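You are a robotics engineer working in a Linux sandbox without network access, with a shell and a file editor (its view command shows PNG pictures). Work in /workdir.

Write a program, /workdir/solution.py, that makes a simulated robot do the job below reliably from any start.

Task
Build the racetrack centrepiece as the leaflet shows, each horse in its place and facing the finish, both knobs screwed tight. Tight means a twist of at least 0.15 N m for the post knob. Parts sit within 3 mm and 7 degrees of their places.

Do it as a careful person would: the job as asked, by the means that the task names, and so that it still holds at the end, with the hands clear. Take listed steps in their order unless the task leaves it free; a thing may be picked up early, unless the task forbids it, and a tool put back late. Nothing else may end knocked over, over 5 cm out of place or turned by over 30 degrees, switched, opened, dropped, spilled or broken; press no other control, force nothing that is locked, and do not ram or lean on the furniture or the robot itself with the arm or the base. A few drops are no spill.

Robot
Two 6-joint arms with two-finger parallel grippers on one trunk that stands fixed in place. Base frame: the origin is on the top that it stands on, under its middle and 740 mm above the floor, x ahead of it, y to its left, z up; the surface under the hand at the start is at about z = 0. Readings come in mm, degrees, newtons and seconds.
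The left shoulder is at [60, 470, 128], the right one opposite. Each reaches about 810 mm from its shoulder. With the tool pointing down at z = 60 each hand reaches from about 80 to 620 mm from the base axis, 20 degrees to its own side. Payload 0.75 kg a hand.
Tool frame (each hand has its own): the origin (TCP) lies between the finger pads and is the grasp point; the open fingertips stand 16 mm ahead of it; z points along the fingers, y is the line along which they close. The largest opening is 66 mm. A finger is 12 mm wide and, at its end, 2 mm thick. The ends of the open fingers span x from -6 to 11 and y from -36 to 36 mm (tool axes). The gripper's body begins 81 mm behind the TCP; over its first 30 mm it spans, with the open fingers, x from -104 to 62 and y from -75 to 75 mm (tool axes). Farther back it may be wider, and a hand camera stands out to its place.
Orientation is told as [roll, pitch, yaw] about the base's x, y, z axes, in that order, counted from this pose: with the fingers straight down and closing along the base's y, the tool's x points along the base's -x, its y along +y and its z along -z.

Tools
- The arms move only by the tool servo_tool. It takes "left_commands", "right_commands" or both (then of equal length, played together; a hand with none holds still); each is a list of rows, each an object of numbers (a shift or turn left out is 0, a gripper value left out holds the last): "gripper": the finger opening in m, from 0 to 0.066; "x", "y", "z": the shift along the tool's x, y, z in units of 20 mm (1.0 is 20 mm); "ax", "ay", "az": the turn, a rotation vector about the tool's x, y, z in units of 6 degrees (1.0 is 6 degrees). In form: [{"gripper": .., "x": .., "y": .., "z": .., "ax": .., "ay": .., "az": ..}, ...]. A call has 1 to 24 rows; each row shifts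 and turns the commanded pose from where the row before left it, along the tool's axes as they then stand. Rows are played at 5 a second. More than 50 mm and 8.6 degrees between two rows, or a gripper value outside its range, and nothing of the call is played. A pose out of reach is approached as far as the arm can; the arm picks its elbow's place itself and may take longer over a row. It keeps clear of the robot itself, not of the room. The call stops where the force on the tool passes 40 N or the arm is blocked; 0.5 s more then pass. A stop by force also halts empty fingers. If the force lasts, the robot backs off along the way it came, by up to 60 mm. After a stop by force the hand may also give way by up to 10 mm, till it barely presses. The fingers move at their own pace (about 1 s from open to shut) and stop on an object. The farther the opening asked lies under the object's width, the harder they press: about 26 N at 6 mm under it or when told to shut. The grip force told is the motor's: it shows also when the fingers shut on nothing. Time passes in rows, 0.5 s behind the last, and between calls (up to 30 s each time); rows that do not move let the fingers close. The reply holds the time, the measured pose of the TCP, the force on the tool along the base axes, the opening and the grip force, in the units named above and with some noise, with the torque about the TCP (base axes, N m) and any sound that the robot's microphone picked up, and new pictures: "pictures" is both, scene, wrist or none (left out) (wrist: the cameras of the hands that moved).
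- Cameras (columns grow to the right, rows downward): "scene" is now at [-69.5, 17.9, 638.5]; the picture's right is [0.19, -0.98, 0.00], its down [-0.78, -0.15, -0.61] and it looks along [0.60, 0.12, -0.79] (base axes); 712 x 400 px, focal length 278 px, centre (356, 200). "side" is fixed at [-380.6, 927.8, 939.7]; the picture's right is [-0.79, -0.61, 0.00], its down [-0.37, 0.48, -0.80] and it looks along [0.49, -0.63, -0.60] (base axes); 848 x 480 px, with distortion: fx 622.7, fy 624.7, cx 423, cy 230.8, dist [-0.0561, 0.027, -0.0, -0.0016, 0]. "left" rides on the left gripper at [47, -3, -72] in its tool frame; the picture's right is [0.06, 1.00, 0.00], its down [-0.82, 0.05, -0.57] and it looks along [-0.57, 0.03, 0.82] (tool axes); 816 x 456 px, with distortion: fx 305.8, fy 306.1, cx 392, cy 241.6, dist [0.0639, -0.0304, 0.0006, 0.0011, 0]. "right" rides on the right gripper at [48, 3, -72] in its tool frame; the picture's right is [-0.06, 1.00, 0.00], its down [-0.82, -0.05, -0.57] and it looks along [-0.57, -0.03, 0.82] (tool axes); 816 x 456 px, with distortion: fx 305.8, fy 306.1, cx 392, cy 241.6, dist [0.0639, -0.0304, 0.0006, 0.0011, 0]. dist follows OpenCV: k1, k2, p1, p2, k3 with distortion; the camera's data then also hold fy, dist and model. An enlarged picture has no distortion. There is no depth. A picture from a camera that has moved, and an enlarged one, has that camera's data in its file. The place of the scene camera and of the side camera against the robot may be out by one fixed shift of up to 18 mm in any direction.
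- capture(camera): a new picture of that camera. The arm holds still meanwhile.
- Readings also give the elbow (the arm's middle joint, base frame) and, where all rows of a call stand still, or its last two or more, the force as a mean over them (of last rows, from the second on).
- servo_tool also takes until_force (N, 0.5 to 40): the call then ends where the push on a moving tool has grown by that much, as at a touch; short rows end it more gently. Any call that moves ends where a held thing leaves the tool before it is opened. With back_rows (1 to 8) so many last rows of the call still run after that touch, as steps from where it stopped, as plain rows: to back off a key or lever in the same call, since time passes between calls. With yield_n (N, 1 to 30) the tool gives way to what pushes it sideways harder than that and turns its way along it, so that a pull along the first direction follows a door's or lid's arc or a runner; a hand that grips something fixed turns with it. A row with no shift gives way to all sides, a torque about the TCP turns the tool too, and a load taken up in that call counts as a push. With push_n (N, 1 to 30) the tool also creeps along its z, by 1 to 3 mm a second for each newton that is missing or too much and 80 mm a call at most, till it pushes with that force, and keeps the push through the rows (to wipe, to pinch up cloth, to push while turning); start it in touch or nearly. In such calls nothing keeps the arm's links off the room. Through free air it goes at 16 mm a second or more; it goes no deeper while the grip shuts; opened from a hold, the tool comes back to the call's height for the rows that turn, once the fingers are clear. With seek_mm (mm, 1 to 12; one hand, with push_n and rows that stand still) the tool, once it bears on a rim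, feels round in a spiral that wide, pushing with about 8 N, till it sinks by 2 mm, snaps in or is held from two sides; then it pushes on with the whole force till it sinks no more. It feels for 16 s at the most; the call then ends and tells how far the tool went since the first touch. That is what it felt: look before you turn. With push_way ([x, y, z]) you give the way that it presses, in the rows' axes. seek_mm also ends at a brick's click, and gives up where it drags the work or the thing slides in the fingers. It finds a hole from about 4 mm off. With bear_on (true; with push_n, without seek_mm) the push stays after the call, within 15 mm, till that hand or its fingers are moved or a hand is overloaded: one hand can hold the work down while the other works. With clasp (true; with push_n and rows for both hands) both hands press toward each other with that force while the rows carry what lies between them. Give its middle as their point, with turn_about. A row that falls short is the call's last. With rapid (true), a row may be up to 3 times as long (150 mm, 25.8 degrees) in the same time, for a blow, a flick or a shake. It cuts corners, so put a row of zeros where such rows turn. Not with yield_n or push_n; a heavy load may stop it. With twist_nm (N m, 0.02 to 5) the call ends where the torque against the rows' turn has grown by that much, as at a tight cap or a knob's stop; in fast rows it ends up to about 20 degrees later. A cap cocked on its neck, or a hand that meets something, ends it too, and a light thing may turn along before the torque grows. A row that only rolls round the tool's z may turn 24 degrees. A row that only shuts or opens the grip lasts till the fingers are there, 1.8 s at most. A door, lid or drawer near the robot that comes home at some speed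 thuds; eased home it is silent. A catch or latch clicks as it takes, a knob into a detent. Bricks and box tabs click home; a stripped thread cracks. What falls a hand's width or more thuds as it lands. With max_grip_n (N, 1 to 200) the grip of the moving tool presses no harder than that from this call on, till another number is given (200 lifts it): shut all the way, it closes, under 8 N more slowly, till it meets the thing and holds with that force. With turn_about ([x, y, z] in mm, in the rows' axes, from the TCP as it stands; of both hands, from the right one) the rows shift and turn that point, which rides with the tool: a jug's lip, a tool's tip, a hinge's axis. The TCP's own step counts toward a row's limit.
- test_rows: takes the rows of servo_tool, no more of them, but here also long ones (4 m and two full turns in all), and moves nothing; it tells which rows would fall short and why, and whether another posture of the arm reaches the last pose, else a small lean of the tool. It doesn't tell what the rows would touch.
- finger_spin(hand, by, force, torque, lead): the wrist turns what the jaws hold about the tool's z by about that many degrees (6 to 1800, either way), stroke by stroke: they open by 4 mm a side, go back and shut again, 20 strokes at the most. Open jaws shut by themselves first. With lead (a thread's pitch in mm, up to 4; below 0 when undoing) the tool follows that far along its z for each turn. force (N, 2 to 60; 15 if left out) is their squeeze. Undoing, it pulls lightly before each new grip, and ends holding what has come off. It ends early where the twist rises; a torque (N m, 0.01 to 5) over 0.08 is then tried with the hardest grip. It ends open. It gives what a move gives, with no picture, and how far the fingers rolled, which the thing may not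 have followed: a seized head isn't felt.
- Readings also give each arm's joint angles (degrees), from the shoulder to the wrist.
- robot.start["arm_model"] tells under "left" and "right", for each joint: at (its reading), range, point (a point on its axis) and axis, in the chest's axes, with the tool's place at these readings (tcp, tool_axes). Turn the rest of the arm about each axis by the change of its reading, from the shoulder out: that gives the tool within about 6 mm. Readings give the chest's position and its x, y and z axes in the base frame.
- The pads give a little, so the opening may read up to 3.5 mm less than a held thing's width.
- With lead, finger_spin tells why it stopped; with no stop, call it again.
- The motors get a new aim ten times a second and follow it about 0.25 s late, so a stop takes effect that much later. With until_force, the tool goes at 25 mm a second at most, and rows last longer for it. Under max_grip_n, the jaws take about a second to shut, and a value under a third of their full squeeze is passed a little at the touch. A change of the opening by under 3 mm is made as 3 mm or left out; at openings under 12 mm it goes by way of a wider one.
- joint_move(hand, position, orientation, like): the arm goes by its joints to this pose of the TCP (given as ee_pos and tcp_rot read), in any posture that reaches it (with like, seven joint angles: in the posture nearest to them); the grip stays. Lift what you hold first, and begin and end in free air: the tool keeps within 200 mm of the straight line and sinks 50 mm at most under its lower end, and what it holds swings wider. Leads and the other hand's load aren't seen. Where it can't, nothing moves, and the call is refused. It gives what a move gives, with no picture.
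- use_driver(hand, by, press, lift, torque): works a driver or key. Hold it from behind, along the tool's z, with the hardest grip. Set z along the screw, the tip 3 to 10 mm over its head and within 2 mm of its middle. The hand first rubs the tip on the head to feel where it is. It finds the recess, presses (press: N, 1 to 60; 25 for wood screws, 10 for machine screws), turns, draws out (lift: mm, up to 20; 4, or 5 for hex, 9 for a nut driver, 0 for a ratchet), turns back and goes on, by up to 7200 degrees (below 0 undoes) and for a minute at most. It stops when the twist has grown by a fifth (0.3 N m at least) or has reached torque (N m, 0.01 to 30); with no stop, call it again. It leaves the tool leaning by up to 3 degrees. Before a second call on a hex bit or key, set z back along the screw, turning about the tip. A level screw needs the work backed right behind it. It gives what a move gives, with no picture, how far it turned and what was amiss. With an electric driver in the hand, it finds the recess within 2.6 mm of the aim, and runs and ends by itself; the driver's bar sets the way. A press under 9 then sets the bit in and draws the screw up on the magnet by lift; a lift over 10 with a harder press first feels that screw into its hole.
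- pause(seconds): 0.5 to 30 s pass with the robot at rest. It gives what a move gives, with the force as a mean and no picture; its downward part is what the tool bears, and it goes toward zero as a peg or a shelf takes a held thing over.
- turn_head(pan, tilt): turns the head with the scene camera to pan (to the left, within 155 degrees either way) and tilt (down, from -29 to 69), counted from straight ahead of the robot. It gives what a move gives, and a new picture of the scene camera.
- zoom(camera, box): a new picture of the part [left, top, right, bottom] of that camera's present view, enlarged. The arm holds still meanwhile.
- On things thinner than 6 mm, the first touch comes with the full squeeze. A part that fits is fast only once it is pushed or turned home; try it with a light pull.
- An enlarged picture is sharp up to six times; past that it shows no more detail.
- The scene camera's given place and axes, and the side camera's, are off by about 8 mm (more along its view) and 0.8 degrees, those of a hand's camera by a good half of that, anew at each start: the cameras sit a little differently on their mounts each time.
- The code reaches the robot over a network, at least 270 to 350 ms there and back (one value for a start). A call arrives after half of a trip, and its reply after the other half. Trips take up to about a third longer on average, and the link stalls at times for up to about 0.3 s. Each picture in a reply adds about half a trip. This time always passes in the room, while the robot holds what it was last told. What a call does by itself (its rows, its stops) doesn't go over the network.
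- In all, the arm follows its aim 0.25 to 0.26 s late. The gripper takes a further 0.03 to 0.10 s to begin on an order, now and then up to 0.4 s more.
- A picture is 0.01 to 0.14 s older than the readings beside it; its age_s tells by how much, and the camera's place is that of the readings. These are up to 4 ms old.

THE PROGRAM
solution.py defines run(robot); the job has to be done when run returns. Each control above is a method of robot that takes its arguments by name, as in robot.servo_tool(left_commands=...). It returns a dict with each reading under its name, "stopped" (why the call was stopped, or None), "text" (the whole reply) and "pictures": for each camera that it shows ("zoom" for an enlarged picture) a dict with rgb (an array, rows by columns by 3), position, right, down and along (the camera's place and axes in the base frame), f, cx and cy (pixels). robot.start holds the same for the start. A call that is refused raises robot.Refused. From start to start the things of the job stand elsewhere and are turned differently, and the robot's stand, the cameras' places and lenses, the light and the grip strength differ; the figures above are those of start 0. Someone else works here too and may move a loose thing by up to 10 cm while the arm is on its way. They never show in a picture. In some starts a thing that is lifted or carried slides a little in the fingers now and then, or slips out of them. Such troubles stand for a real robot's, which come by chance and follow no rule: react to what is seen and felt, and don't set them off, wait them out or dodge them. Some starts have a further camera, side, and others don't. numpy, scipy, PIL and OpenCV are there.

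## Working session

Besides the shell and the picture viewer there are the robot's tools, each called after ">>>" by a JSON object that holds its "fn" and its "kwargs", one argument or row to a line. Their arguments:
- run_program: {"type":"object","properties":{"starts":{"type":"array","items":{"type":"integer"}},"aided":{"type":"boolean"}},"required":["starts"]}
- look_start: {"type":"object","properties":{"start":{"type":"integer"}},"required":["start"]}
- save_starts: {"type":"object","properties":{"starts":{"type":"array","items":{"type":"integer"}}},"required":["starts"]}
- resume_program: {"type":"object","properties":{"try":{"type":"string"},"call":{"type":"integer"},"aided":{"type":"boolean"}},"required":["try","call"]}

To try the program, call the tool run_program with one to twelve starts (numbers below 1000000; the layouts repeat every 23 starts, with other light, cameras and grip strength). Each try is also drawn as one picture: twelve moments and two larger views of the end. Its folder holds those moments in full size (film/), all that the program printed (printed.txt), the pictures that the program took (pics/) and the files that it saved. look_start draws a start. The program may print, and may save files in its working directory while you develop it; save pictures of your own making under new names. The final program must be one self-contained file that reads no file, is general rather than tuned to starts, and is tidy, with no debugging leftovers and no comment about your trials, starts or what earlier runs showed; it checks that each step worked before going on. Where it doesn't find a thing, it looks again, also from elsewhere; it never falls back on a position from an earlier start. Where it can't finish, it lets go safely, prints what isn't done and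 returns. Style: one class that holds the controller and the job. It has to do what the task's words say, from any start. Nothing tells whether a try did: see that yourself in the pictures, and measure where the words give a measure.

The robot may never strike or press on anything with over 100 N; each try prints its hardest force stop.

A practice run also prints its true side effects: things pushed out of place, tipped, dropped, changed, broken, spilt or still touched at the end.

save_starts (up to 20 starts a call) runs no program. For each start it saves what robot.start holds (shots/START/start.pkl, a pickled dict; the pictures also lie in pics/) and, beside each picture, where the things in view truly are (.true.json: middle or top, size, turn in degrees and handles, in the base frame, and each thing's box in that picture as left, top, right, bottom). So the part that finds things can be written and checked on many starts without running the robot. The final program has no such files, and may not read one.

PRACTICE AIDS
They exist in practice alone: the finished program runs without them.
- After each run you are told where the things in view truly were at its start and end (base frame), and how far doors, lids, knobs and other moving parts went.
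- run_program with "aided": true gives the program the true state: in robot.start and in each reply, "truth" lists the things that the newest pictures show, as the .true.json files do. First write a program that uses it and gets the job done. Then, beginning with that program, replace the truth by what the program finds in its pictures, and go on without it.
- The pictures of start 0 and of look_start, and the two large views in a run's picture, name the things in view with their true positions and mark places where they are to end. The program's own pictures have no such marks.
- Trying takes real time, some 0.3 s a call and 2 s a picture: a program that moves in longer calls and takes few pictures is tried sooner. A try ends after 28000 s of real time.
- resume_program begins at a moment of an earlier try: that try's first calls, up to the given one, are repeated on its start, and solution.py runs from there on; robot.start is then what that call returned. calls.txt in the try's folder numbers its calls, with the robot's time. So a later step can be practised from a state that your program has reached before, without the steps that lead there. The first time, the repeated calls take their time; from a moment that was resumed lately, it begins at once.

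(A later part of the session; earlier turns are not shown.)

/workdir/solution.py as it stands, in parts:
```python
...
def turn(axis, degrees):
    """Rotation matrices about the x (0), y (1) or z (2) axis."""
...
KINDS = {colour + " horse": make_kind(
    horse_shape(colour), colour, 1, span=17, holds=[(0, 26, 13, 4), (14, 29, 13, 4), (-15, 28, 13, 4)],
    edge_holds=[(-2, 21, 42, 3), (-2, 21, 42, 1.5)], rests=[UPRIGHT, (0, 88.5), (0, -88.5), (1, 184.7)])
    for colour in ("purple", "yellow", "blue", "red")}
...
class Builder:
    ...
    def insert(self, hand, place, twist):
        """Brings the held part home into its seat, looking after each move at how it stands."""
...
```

```bash
cd /workdir && cat tmp/t146.py; echo -----; cat tmp/t147.py; echo -----; cat tmp/t148.py; echo ----; cat src/65_screw.py; tail -n 5 runs/040_start2029/calls.txt
```

```text
import sys,glob,os,re,cv2,numpy as np
rows=[]
for a in sys.argv[2:]:
    s,n=a.split(':'); d=f'runs/{sys.argv[1]}_start{s}'; n=int(n)
    fs=sorted(glob.glob(d+'/pics/*.png'),key=lambda f:int(os.path.basename(f).split('_')[0]))
    fs=[f for f in fs if not os.path.basename(f).startswith('000')]
    calls=[int(l.split()[0]) for l in open(d+'/calls.txt') if l[0].isdigit() and l.split()[3] in('zoom','capture','turn_head')]
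    print(s,len(fs),len(calls))
    pics=dict(zip(calls[::-1],fs[::-1]))
    ks=[k for k in sorted(pics) if k<=n and re.search('left|right',os.path.basename(pics[k]))][-3:]+[n+1]+[k for k in sorted(pics) if k>n and re.search('left|right',os.path.basename(pics[k]))][:1]
    row=[]
    for k in ks:
        im=cv2.resize(cv2.imread(pics[k]),(396,222)); cv2.putText(im,s+' %d '%k+os.path.basename(pics[k]),(5,18),0,.55,(0,255,255),2); row.append(im)
    rows.append(np.hstack(row))
cv2.imwrite('tmp/a.png',np.vstack(rows))
-----
import sys,glob,os,re,cv2,numpy as np
d=f'runs/{sys.argv[1]}'; lo,hi=map(int,sys.argv[2:4]); pat=sys.argv[4] if len(sys.argv)>4 else '.'
fs=sorted(glob.glob(d+'/pics/*.png'),key=lambda f:int(os.path.basename(f).split('_')[0]))
C=[l.split() for l in open(d+'/calls.txt') if l[0].isdigit()]
calls=[int(c[0]) for c in C if c[3] in('zoom','capture','turn_head')]
pics=dict(zip(calls[::-1],fs[::-1])); ims=[]
skip={k+j for k in pics if 'scene' in os.path.basename(pics[k]) for j in range(1,10)}
for k in sorted(pics):
    if lo<=k<=hi and k not in skip and re.search(pat,os.path.basename(pics[k])):
        im=cv2.resize(cv2.imread(pics[k]),(396,222)); cv2.putText(im,'%d '%k+os.path.basename(pics[k]),(5,18),0,.55,(255,0,255),2); ims.append(im)
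while len(ims)%5: ims.append(0*ims[0])
cv2.imwrite('tmp/a.png',np.vstack([np.hstack(ims[k:k+5]) for k in range(0,len(ims),5)]))
-----
import sys,glob,os,re,cv2,json,numpy as np
rows=[]
for a in sys.argv[1:]:
    run,lo,hi=a.split(':'); d=f'runs/{run}'; lo,hi=int(lo),int(hi)
    fs=sorted(glob.glob(d+'/pics/*.png'),key=lambda f:int(os.path.basename(f).split('_')[0]))
    C=[l.split() for l in open(d+'/calls.txt') if l[0].isdigit()]
    calls=[int(c[0]) for c in C if c[3] in('zoom','capture','turn_head')]
    pics=dict(zip(calls[::-1],fs[::-1]))
    for k in sorted(pics):
        if lo<=k<=hi and k-1 in pics and k-2 in pics and 'zoom' not in pics[k-2]:
            im=cv2.imread(pics[k]); H,W=im.shape[:2]; im=cv2.resize(im[::-1,::-1][:int(H*.62),int(W*.1):int(W*.9)],(660,286)); cv2.putText(im,run[9:]+' %d'%k,(5,18),0,.55,(255,0,255),2); rows.append(im)
while len(rows)%3: rows.append(0*rows[0])
cv2.imwrite('tmp/a.png',np.vstack([np.hstack(rows[k:k+3]) for k in range(0,len(rows),3)]))
----

    # ------------------------------------------------------------ screwing a knob down

    def plan_stroke(self, part, knob):
        """The hand, grasp and angles that give a knob a long turn with little lean, or None."""
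        angles, strokes = np.arange(0, 720, 6.0), []
        for hand, lean in product(HANDS, (0, 5, -5, 10, -10, 16, -16, 23, -23)):
            grasp = frame(turn(1, lean) @ TOOL_DOWN, (0, 0, 16)) @ shift(z=4 - FINGERTIPS)
            tools = round_about(knob, grasp, angles)
            free = np.all([self.has_room(hand, part, shift(z=rise) @ tools @ shift(z=-back), KNOB_OPENING)
                           for rise, back in ((-THREAD, 0), (2, 0), (0, KNOB_APPROACH))], 0)
            for first, after in np.flatnonzero(np.diff(np.r_[False, free, False])).reshape(-1, 2):
                start, end = angles[first], angles[after - 1]
                strokes.append(Record(hand=hand, grasp=grasp, start=start, end=end, worth=end - start - 4 * abs(lean)))
        return max((stroke for stroke in strokes if stroke.end > stroke.start + 20), key=lambda s: s.worth, default=None)

    def orbit(self, hand, knob, grasp, start, end):
        """Carries the tool round a knob's axis from one angle to another."""
        if not grasp[:2, 2:].any():
            return self.roll(hand, end - start)
        angles = np.linspace(start, end, int(abs(end - start) / 8) + 2)[1:]
        return self.follow(hand, self.inverse(hand, round_about(knob, grasp, angles)), rest=1)

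    def catch_thread(self, hand):
        """Gives a knob that has been set on its stud a first turn under a light push."""
        held = self.arm[hand].held
        knob = shift(*(self.tool(hand) @ held.in_hand)[:3, 3])
        grasp, angles = inv(knob) @ self.tool(hand), np.arange(6, 250, 6.0)
        tools = round_about(knob, grasp @ shift(z=-KNOB_APPROACH), angles)
        free = np.minimum.accumulate(self.has_room(hand, held.part, tools, KNOB_OPENING))
        if free.any():
            self.orbit(hand, shift(z=-1.2) @ knob, grasp, 0, angles[free][-1])
        print("  catch", 6 * free.sum(), (inv(knob) @ self.tool(hand) @ held.in_hand)[:3, 3], self.reading[hand + "_force"])  #D

    def wind(self, stroke, knob, twists):
        """Turns a gripped knob until it is tight or the stroke ends, and notes the twists felt; gives the last angle."""
        hand, angle = stroke.hand, stroke.start
        while angle < stroke.end and not self.is_tight(twists):
            step = min(20 if twists[-1] < SEATING else 3, stroke.end - angle)
            self.orbit(hand, knob, stroke.grasp, angle, angle + step)
            twists.append(-self.tool(hand)[:3, 2] @ self.reading[hand + "_torque"])
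            angle += step
        print("  wind %.0f" % (angle - stroke.start), np.array(twists[-8:]), (inv(knob) @ self.tool(hand))[:3, 3], self.opening(hand))  #D
        return angle

    @staticmethod
    def is_tight(twists):
        return min(twists[-2:]) > WELL_TIGHT or min(twists[-5:]) > TIGHT

    def tighten(self, part, place):
        """Screws a knob down its stud, stroke by stroke, until the wrist feels it tight."""
        seat = self.pose_of(place)[2, 3]
        stroke = self.plan_stroke(part, shift(*part.pose[:3, 3]))
        if stroke is None:
            raise Trouble("no hand can turn the knob")
        hand, grasp = stroke.hand, frame(turn(2, -stroke.start)) @ stroke.grasp
        print(f"[{self.ncall}] TIGHTEN", hand, angle_between(grasp[:3, 2], (0, 0, -1)).round(), stroke.start, stroke.end, "t", self.reading["t"])  #D
        self.park(OTHER[hand])
        self.travel(hand, self.inverse(hand, shift(*part.pose[:3, 3]) @ grasp @ shift(z=-KNOB_APPROACH)), KNOB_OPENING)
        twists, seen, turned = [0.0], [], 0
        while turned < 1.5 * 360 * THREAD / PITCH and not part.tight:
            view = self.wrist_view(hand)
            fit = fit_shape(part.kind.shape, part.pose, [(view, self.screens(view, [part]))], (2.5, 2.5, 0.4, 0, 0, 0), passes=4)
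            print("  knob %.2f" % fit.score, (fit.pose - part.pose)[:3, 3])  #D
            if fit.score < 0.4:
                self.back_off(hand, KNOB_APPROACH)
                raise Trouble("the knob is not on its stud", lost=part)
            seen.append(fit.pose[:2, 3])
            knob = shift(*(seen[0] + seen[-1]) / 2, part.pose[2, 3])
            if not turned:
                self.glide(hand, knob @ grasp, speed=8)
            self.nudge(hand, knob @ grasp)
            self.settle_on(hand, knob @ grasp, [(0, 0, 12)], 0.9, 2)
            self.grip(hand, 0)
            angle = self.wind(stroke, knob, twists)
            self.grip(hand, KNOB_OPENING)
            turned += angle - stroke.start
            part.pose[2, 3] = max(part.pose[2, 3] - (angle - stroke.start) / 360 * PITCH, seat)
            part.tight = self.is_tight(twists)
            if not part.tight:
                self.orbit(hand, knob, stroke.grasp, angle, stroke.start)
        print("  turned", turned, part.tight)  #D
        self.back_off(hand, KNOB_APPROACH, rest=1)
        self.check_seat(hand, part, place, self.pose_of(place), 2.5)
972 1393.6 s joint_move
973 1393.9 s zoom
974 1394.4 s zoom
975 1395.0 s zoom
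976 1395.4 s zoom
```

View /workdir/tmp/a.png

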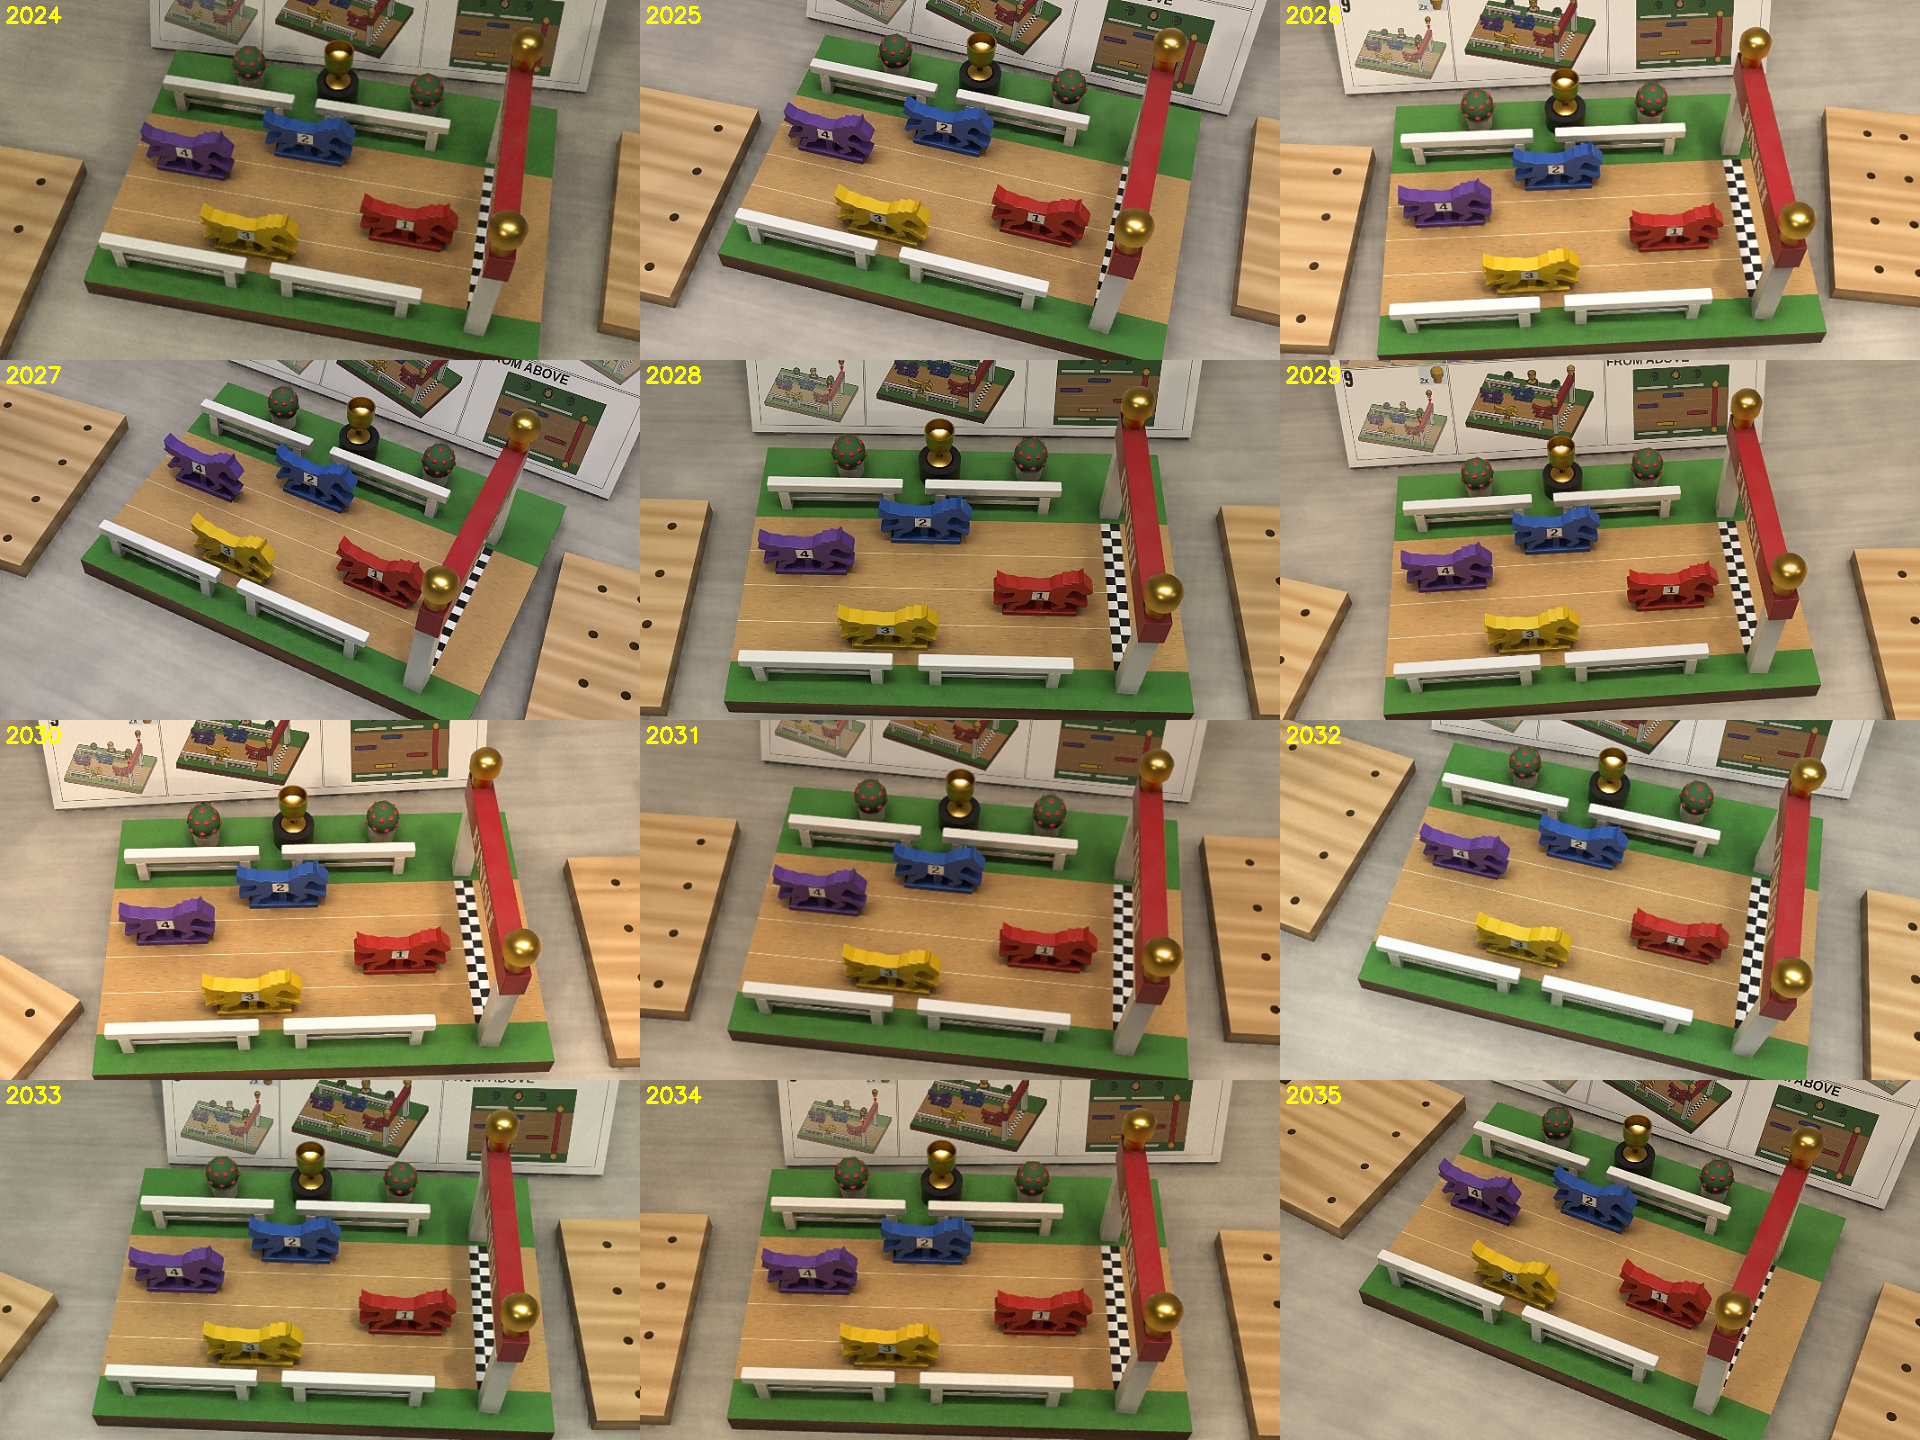

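```bash
cd /workdir && grep -n -A22 "^STEPS" solution.py; cat > tmp/t150.py <<'EOF'
import sys; sys.path.insert(0,'.')
import numpy as np, solution as S
from scipy.optimize import least_squares
D={
2024:"267 43 32 -93;444 168 32 -93;275 178 32 86;437 33 32 -93;333 1 40 -93;408 92 40 -93;305 123 40 -93;378 189 40 -93;431 -69 75 83;261 -60 75 173;347 -65 118 -3;485 158 35 0;476 -2 35 0;481 78 25 0;481 77 55 0;431 -70 146 0",
2025:"266 61 32 -93;443 186 32 -93;273 195 32 87;436 52 32 -93;332 19 40 -93;407 110 40 -93;304 141 40 -93;377 207 40 -93;430 -51 75 173;260 -42 75 173;346 -47 118 -3;475 16 35 0;483 176 35 0;480 96 25 0;480 97 55 0;260 -42 146 0",
2026:"405 -35 32 94;395 101 32 -86;225 87 32 94;236 -47 32 -86;306 -80 40 -85;368 20 40 -86;262 37 40 -86;327 113 40 -86;412 -137 75 91;243 -150 75 90;328 -144 118 5;437 95 35 0;448 -64 35 0;442 16 25 0;442 16 55 0;412 -137 146 0",
2027:"448 165 32 -93;286 309 32 87;455 300 32 87;278 175 32 -93;344 133 40 -93;419 224 40 -93;315 255 40 -94;389 321 40 -93;442 63 75 -97;272 72 75 173;358 67 118 -3;495 291 36 0;487 131 35 0;491 211 25 0;491 211 55 0;272 72 146 0",
2028:"242 -22 32 -88;408 118 32 -88;238 113 32 92;412 -17 32 -89;311 -58 40 -88;378 38 40 -88;273 60 40 -89;341 132 40 -88;414 -120 75 88;245 -125 75 -92;330 -123 118 -178;449 111 35 0;454 -50 35 0;451 31 25 0;451 31 55 0;245 -125 146 0",
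2029:"433 -26 32 93;426 109 32 -87;256 100 32 93;263 -35 32 -87;333 -69 40 -87;398 29 40 -87;292 49 40 -87;358 123 40 -87;438 -128 75 -91;269 -138 75 -91;354 -134 118 -177;466 104 35 0;476 -56 35 0;471 24 25 0;470 24 55 0;269 -138 147 0",
2030:"392 -69 32 88;397 66 32 -92;228 73 32 88;222 -62 32 -92;288 -103 40 -93;362 -10 40 -93;258 19 40 -92;331 86 40 -92;388 -172 75 84;218 -165 75 -97;303 -169 118 178;431 -104 35 0;438 56 35 0;435 -23 25 0;435 -24 55 0;388 -172 147 0",
2031:"401 -37 32 86;231 -24 32 -94;410 98 32 -94;240 110 32 -94;296 -67 40 -94;372 23 40 -94;270 55 40 -94;344 120 40 -94;393 -139 75 82;223 -127 75 -8;309 -134 118 176;450 88 35 0;439 -72 35 0;444 8 25 0;445 8 55 0;393 -139 146 0",
2032:"330 31 32 -88;161 25 32 -88;325 166 32 -88;156 159 32 -88;230 -11 40 -88;297 87 40 -88;190 108 40 -88;258 181 40 -88;335 -72 75 -92;164 -78 75 178;250 -75 118 3;373 0 35 0;366 160 35 0;369 79 25 0;370 80 55 0;164 -78 146 0",
2033:"240 -17 32 -92;415 112 32 -92;245 117 32 88;410 -23 32 -92;307 -57 40 -92;380 35 40 -92;276 64 40 -92;348 131 40 -92;406 -126 75 -95;237 -120 75 174;321 -124 118 -2;455 103 35 0;449 -58 35 0;452 23 25 0;452 23 55 0;406 -126 146 0",
2034:"245 -9 32 -87;407 135 32 -87;237 125 32 93;414 0 32 -86;315 -43 40 -87;379 56 40 -87;273 75 40 -87;339 148 40 -87;420 -102 75 -90;251 -112 75 179;335 -108 118 -176;457 -31 35 0;447 130 35 0;453 50 25 0;453 50 55 0;251 -112 146 0",
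2035:"288 279 32 86;457 268 32 -94;448 133 32 -94;279 145 32 -94;344 102 40 -94;420 192 40 -94;317 224 40 -94;392 290 40 -93;441 31 75 -98;271 42 75 172;356 36 118 177;497 257 35 0;486 98 35 0;492 178 25 0;492 178 55 0;441 31 146 0"}
keys=['fence']*4+['red','blue','yellow','purple','post','post','banner','bush','bush','podium','trophy','knob']
for s,t in D.items():
    P=np.array([r.split() for r in t.split(';')],float)
    def res(p):
        L=(P[:,:2]-p[:2])@S.turn(2,p[2])[:2,:2]
        return np.array([min((l-np.array(st[1][:2]) for st in S.STEPS if k in st[0]),key=np.linalg.norm) for k,l in zip(keys,L)]).ravel()
    p=least_squares(res,[*P[10,:2],P[4,3]]).x
    w=lambda a,m:np.abs((a-p[2]+m/2)%m-m/2).max()
    print(s,'max off %.1f mm'%np.linalg.norm(res(p).reshape(-1,2),axis=1).max(),'fences %.1f horses %.1f posts %.1f banner %.1f deg'%(w(P[:4,3],180),w(P[4:8,3],360),w(P[8:10,3],90),w(P[10:11,3]-90,180)))
EOF
python3 tmp/t150.py; python3 tmp/t146.py 040 2024:360 2024:752 2025:676 2029:313 2031:337 2032:456 2032:587 2034:834 2035:954 && cp tmp/a.png tmp/m1.png; python3 tmp/t146.py 040 2027:306 2027:423 2027:451 2027:496 2027:514 2025:1042 2031:395 2031:776 && cp tmp/a.png tmp/m2.png
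```

```text
447:STEPS = [
448-    ("purple horse", (-255, 18, 0), 0), ("yellow horse", (-185, -52, 0), 0), ("blue horse", (-160, 53, 0), 0),
449-    ("red horse", (-65, -17, 0), 0), ("fence", (-103, 85, 0), 0), ("fence", (-103, -85, 0), 0),
450-    ("fence", (-238, 85, 0), 0), ("fence", (-238, -85, 0), 0), ("bush", (-230, 126, 0), 0), ("bush", (-70, 126, 0), 0),
451-    ("podium", (-150, 126, 0), 0), ("trophy", (-150, 126, 14), 0), ("post", (0, 85, 0), 0), ("post", (0, -85, 0), 0),
452-    ("banner", (0, 0, 85), 90), ("knob", (0, 85, 111), 0), ("knob", (0, -85, 111), 0)]
453-# Where the kit packs its white parts, in their tray's frame.
454-SLOTS = {"fence": [(30, y) for y in (-78, -28, 22, 72)], "post": [(-70, -53), (-70, 27)]}
455-
456-BOARD = make_shape(("wood", block(BOARD_X, BOARD_Y, (-BOARD_HEIGHT, 0))))
457-GRASS = make_shape(*[("grass", block(BOARD_X, ys, (-0.1, 0))) for ys in ((BOARD_Y[0], -TRACK_Y), (TRACK_Y, BOARD_Y[1]))])
458-MOUTHS = make_shape(*[("dark", block((x - 5, x + 5), (y - 5, y + 5), (-0.1, 0)) if x == 0 else
459-                       lathe([(3.15, -0.1), (3.15, 0)], x, y, 10)) for x, y, _ in HOLES])
460-BANNER_TOP = make_shape(("red", block((-96, 96), (-9, 9), (25.9, 26))))
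461-STUD = make_shape(("glossy", lathe([(3, 0.5), (3, 7), (1.6, 9)], sides=10)))
462-TRAY = make_kind(make_shape(("tray", block((-100, 100), (-100, 100), (-TRAY_HEIGHT, 0)))), "tray", 4, rests=[UPRIGHT])
463-LEAFLET = make_shape(("white", plate([(0, 4), (1, 4), (151, 263), (150, 264)], 210) @ turn(2, 90).T),
464-                     coarse=[plate([(-4, 0), (195, 0), (154, 267), (149, 267)], 211) @ turn(2, 90).T])
465-TABLE = simple_shape("table", block((-3000, 3000), (-3000, 3000), (-100, 0)))
466-# Kept clear, counted from the board: the wall behind it and the bench space of the kit beside it.
467-SURROUNDINGS = simple_shape(
468-    "table", block((-3000, 3000), (400, 600), (-20, 1500)), block((440, 900), (190, 400), (-20, 290)),
469-    lathe([(32, -20), (28, 175)], 487, 65, 8), lathe([(40, -20), (40, 0)], 493, -65, 8),
2024 max off 1.0 mm fences 0.8 horses 0.2 posts 3.8 banner 0.2 deg
2025 max off 1.0 mm fences 0.1 horses 0.1 posts 3.9 banner 0.1 deg
2026 max off 0.9 mm fences 0.3 horses 0.7 posts 4.3 banner 0.7 deg
2027 max off 1.0 mm fences 0.0 horses 1.0 posts 4.0 banner 0.0 deg
2028 max off 0.8 mm fences 0.6 horses 0.6 posts 3.6 banner 0.4 deg
2029 max off 1.2 mm fences 0.2 horses 0.2 posts 4.2 banner 0.2 deg
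2030 max off 0.7 mm fences 0.3 horses 0.7 posts 4.7 banner 0.3 deg
2031 max off 1.0 mm fences 0.0 horses 0.0 posts 4.0 banner 0.0 deg
2032 max off 1.0 mm fences 0.2 horses 0.2 posts 4.2 banner 0.8 deg
2033 max off 1.0 mm fences 0.0 horses 0.0 posts 4.0 banner 0.0 deg
2034 max off 1.1 mm fences 0.7 horses 0.3 posts 4.3 banner 0.7 deg
2035 max off 0.8 mm fences 0.1 horses 0.9 posts 4.1 banner 0.9 deg
2024 473 457
2024 473 457
2025 466 450
2029 362 346
2031 378 362
2032 448 432
2032 448 432
2034 400 384
2035 407 391
2027 526 510
2027 526 510
2027 526 510
2027 526 510
2027 526 510
2025 466 450
2031 378 362
2031 378 362
```

View /workdir/tmp/m1.png

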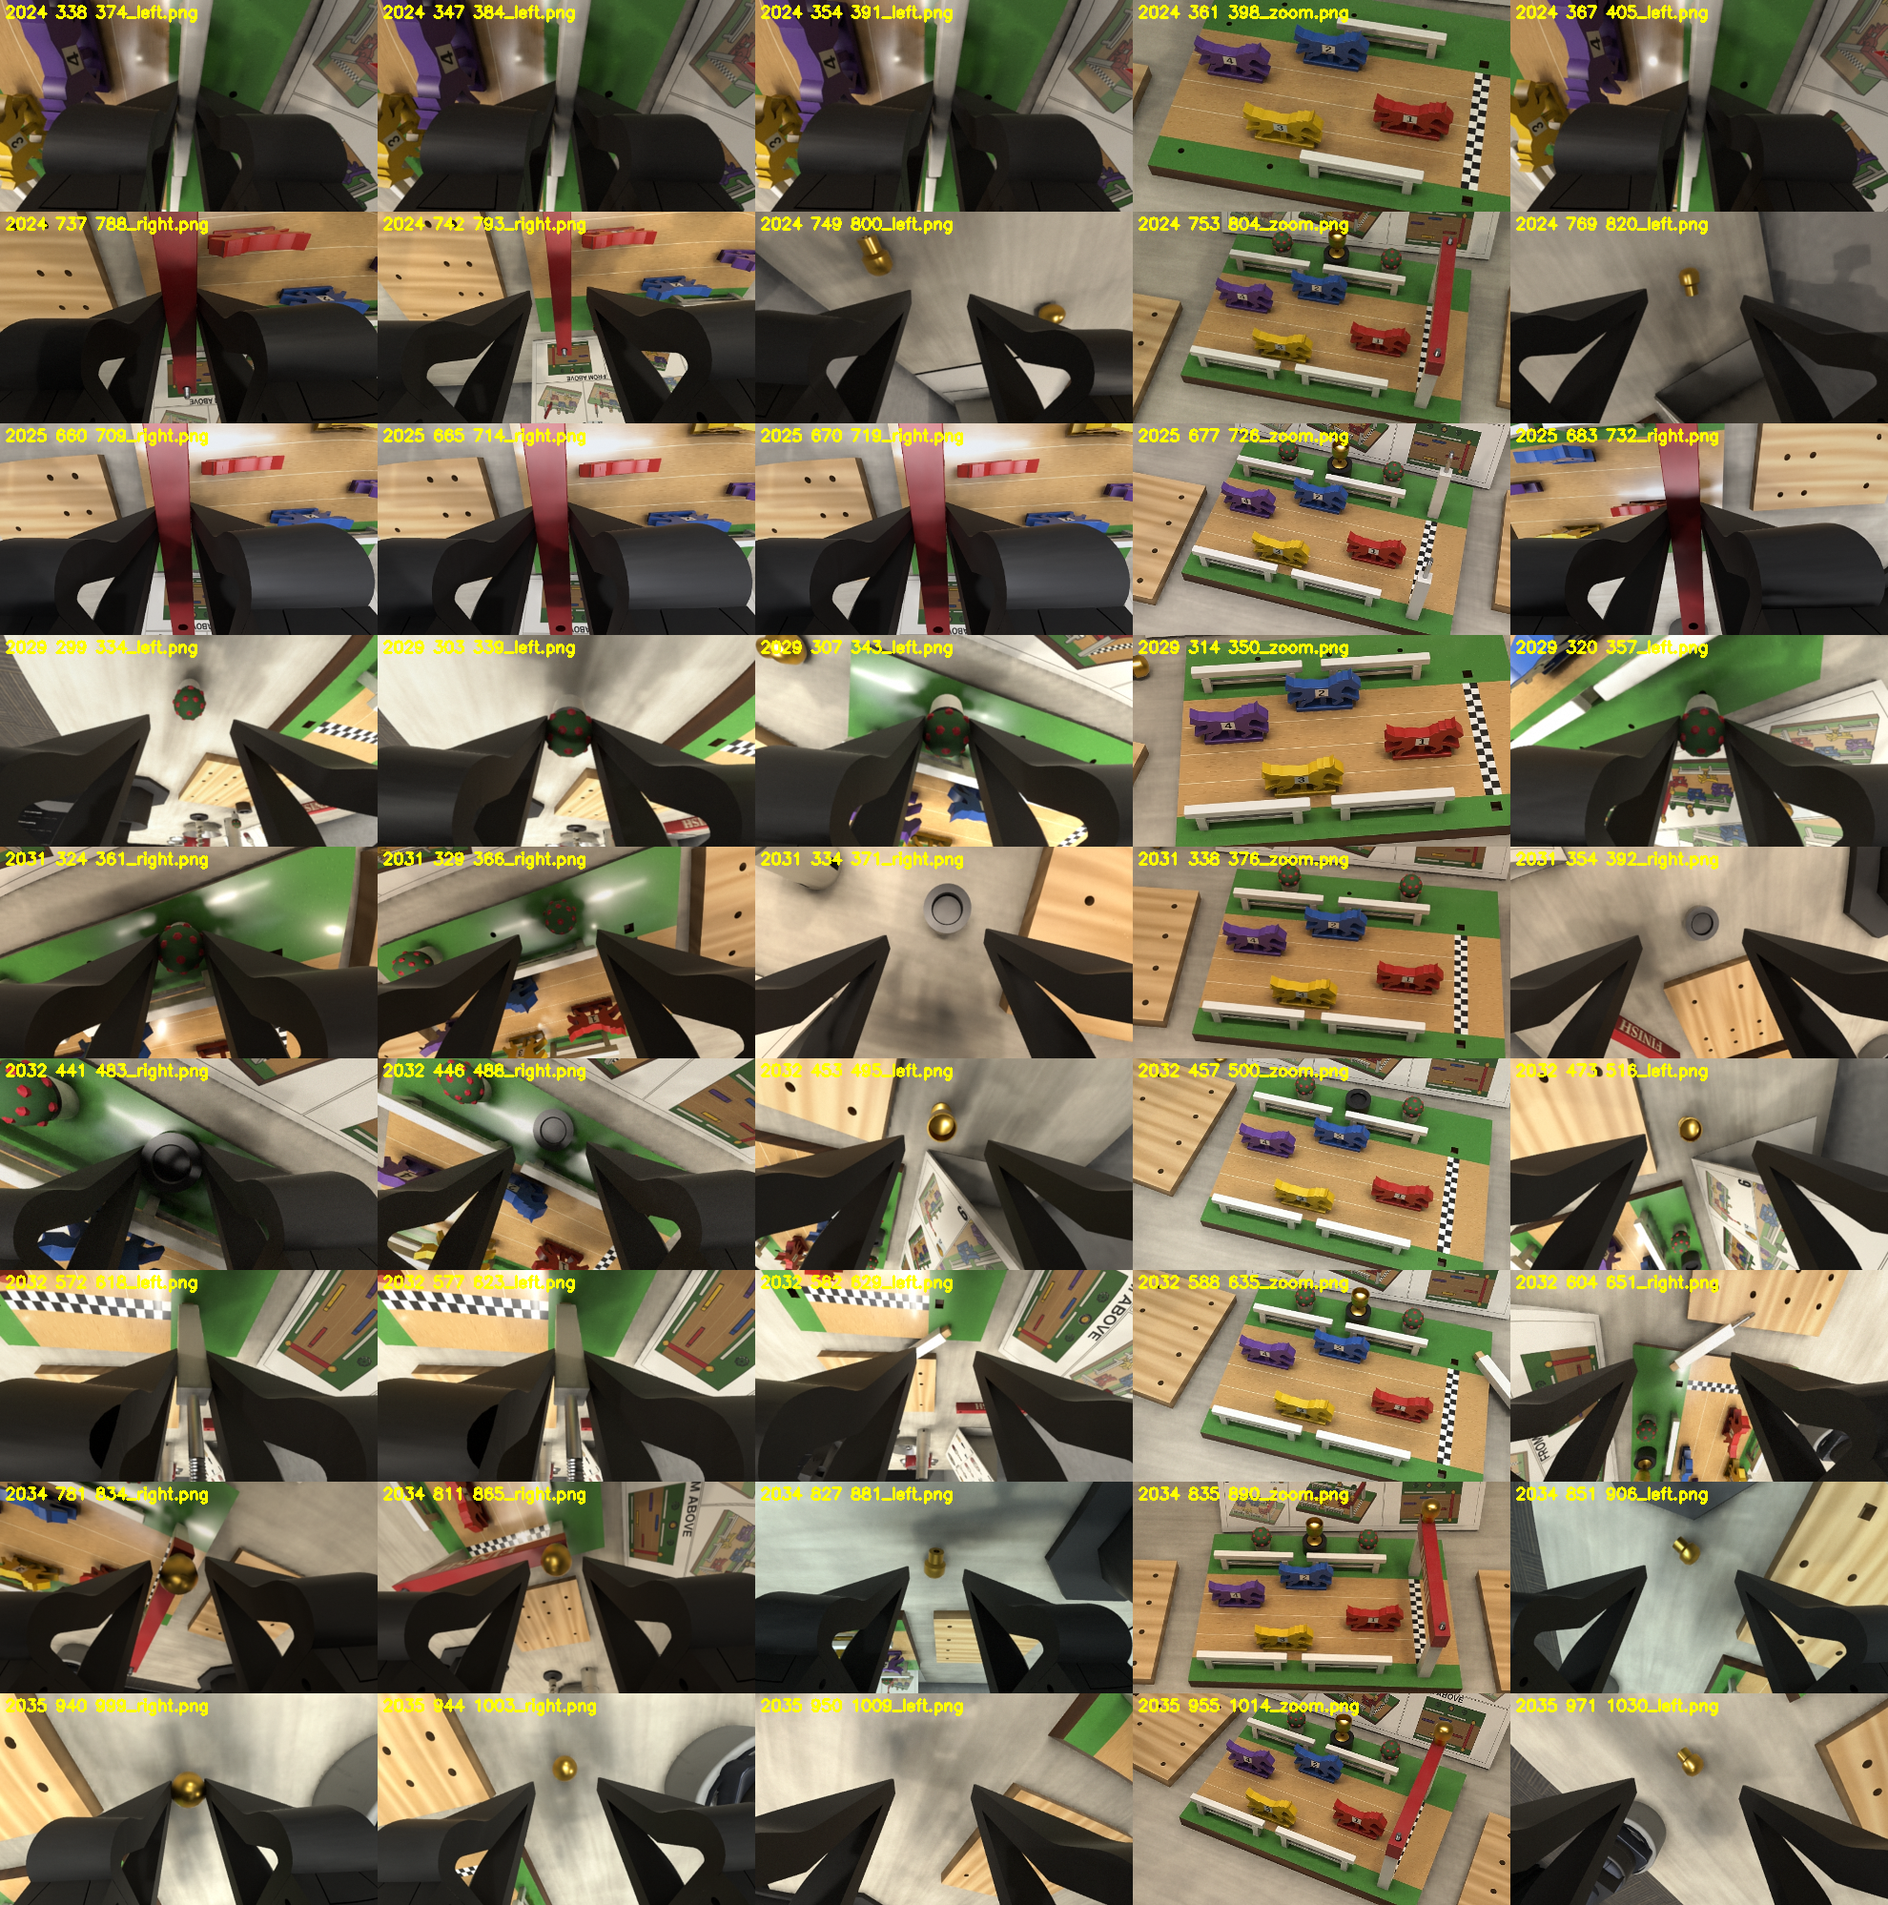

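View /workdir/tmp/m2.png

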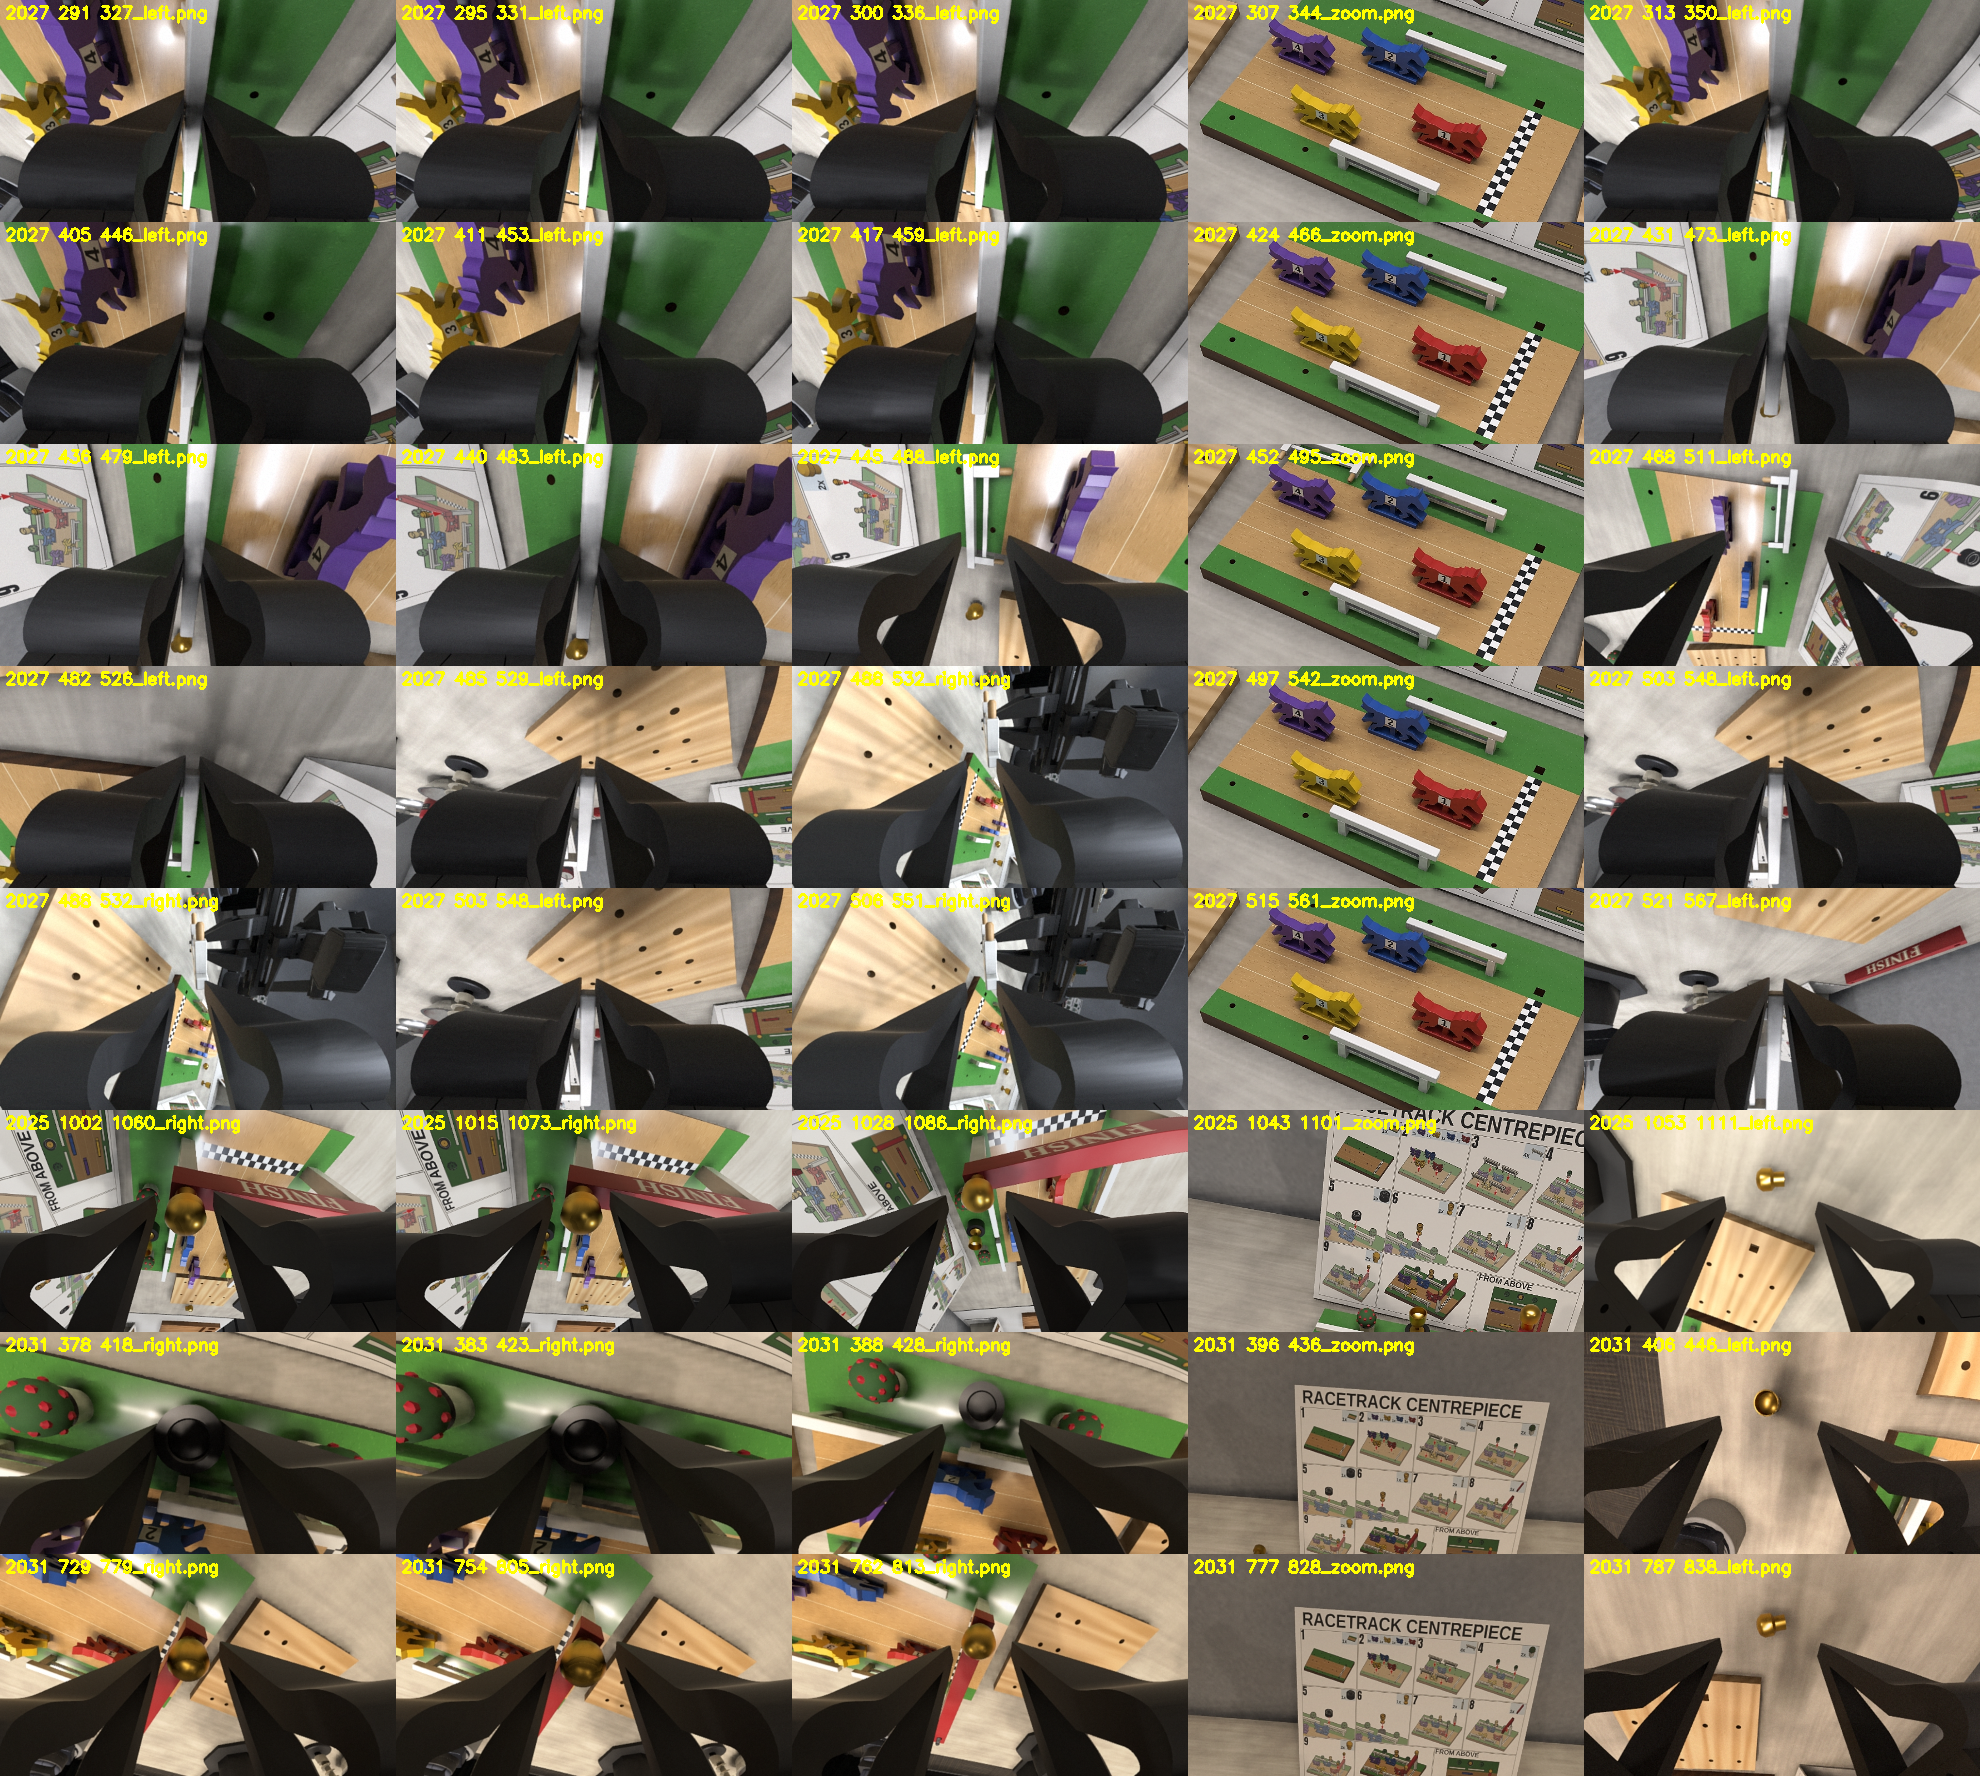

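```bash
cd /workdir && grep -n '"knob"' solution.py | head -5; python3 - <<'EOF'
import solution as S
k=S.KINDS["knob"].shape
print("knob z range", k.corners[:,2].min(), k.corners[:,2].max(), "seated middle", S.BOARD_HEIGHT+111+k.middle[2], "thread length", S.THREAD)
EOF
grep -l -i "not done" runs/039_*/printed.txt runs/040_*/printed.txt; md5sum solution.py runs/039_start2013/solution.py runs/040_start2035/solution.py
```

```text
414:KINDS["knob"] = make_kind(
452:    ("banner", (0, 0, 85), 90), ("knob", (0, 85, 111), 0), ("knob", (0, -85, 111), 0)]
1716:        return Record(pose=frame(turn(2, yaw), point), lift=KINDS[name].sink, plugged=True, screwed=name == "knob")
2079:        tolerance = {"post": 0.5, "knob": 0.5, "banner": 0.7}.get(held.part.name, 0.9)
2321:        return [step for step in STEPS if not self.part_at(step) or step[0] == "knob" and not self.part_at(step).tight]
knob z range 0.0 31.0 seated middle 146.5 thread length 6.6
2837cc68aa9c60174aac20f2c704f260  solution.py
2837cc68aa9c60174aac20f2c704f260  runs/039_start2013/solution.py
2837cc68aa9c60174aac20f2c704f260  runs/040_start2035/solution.py
```

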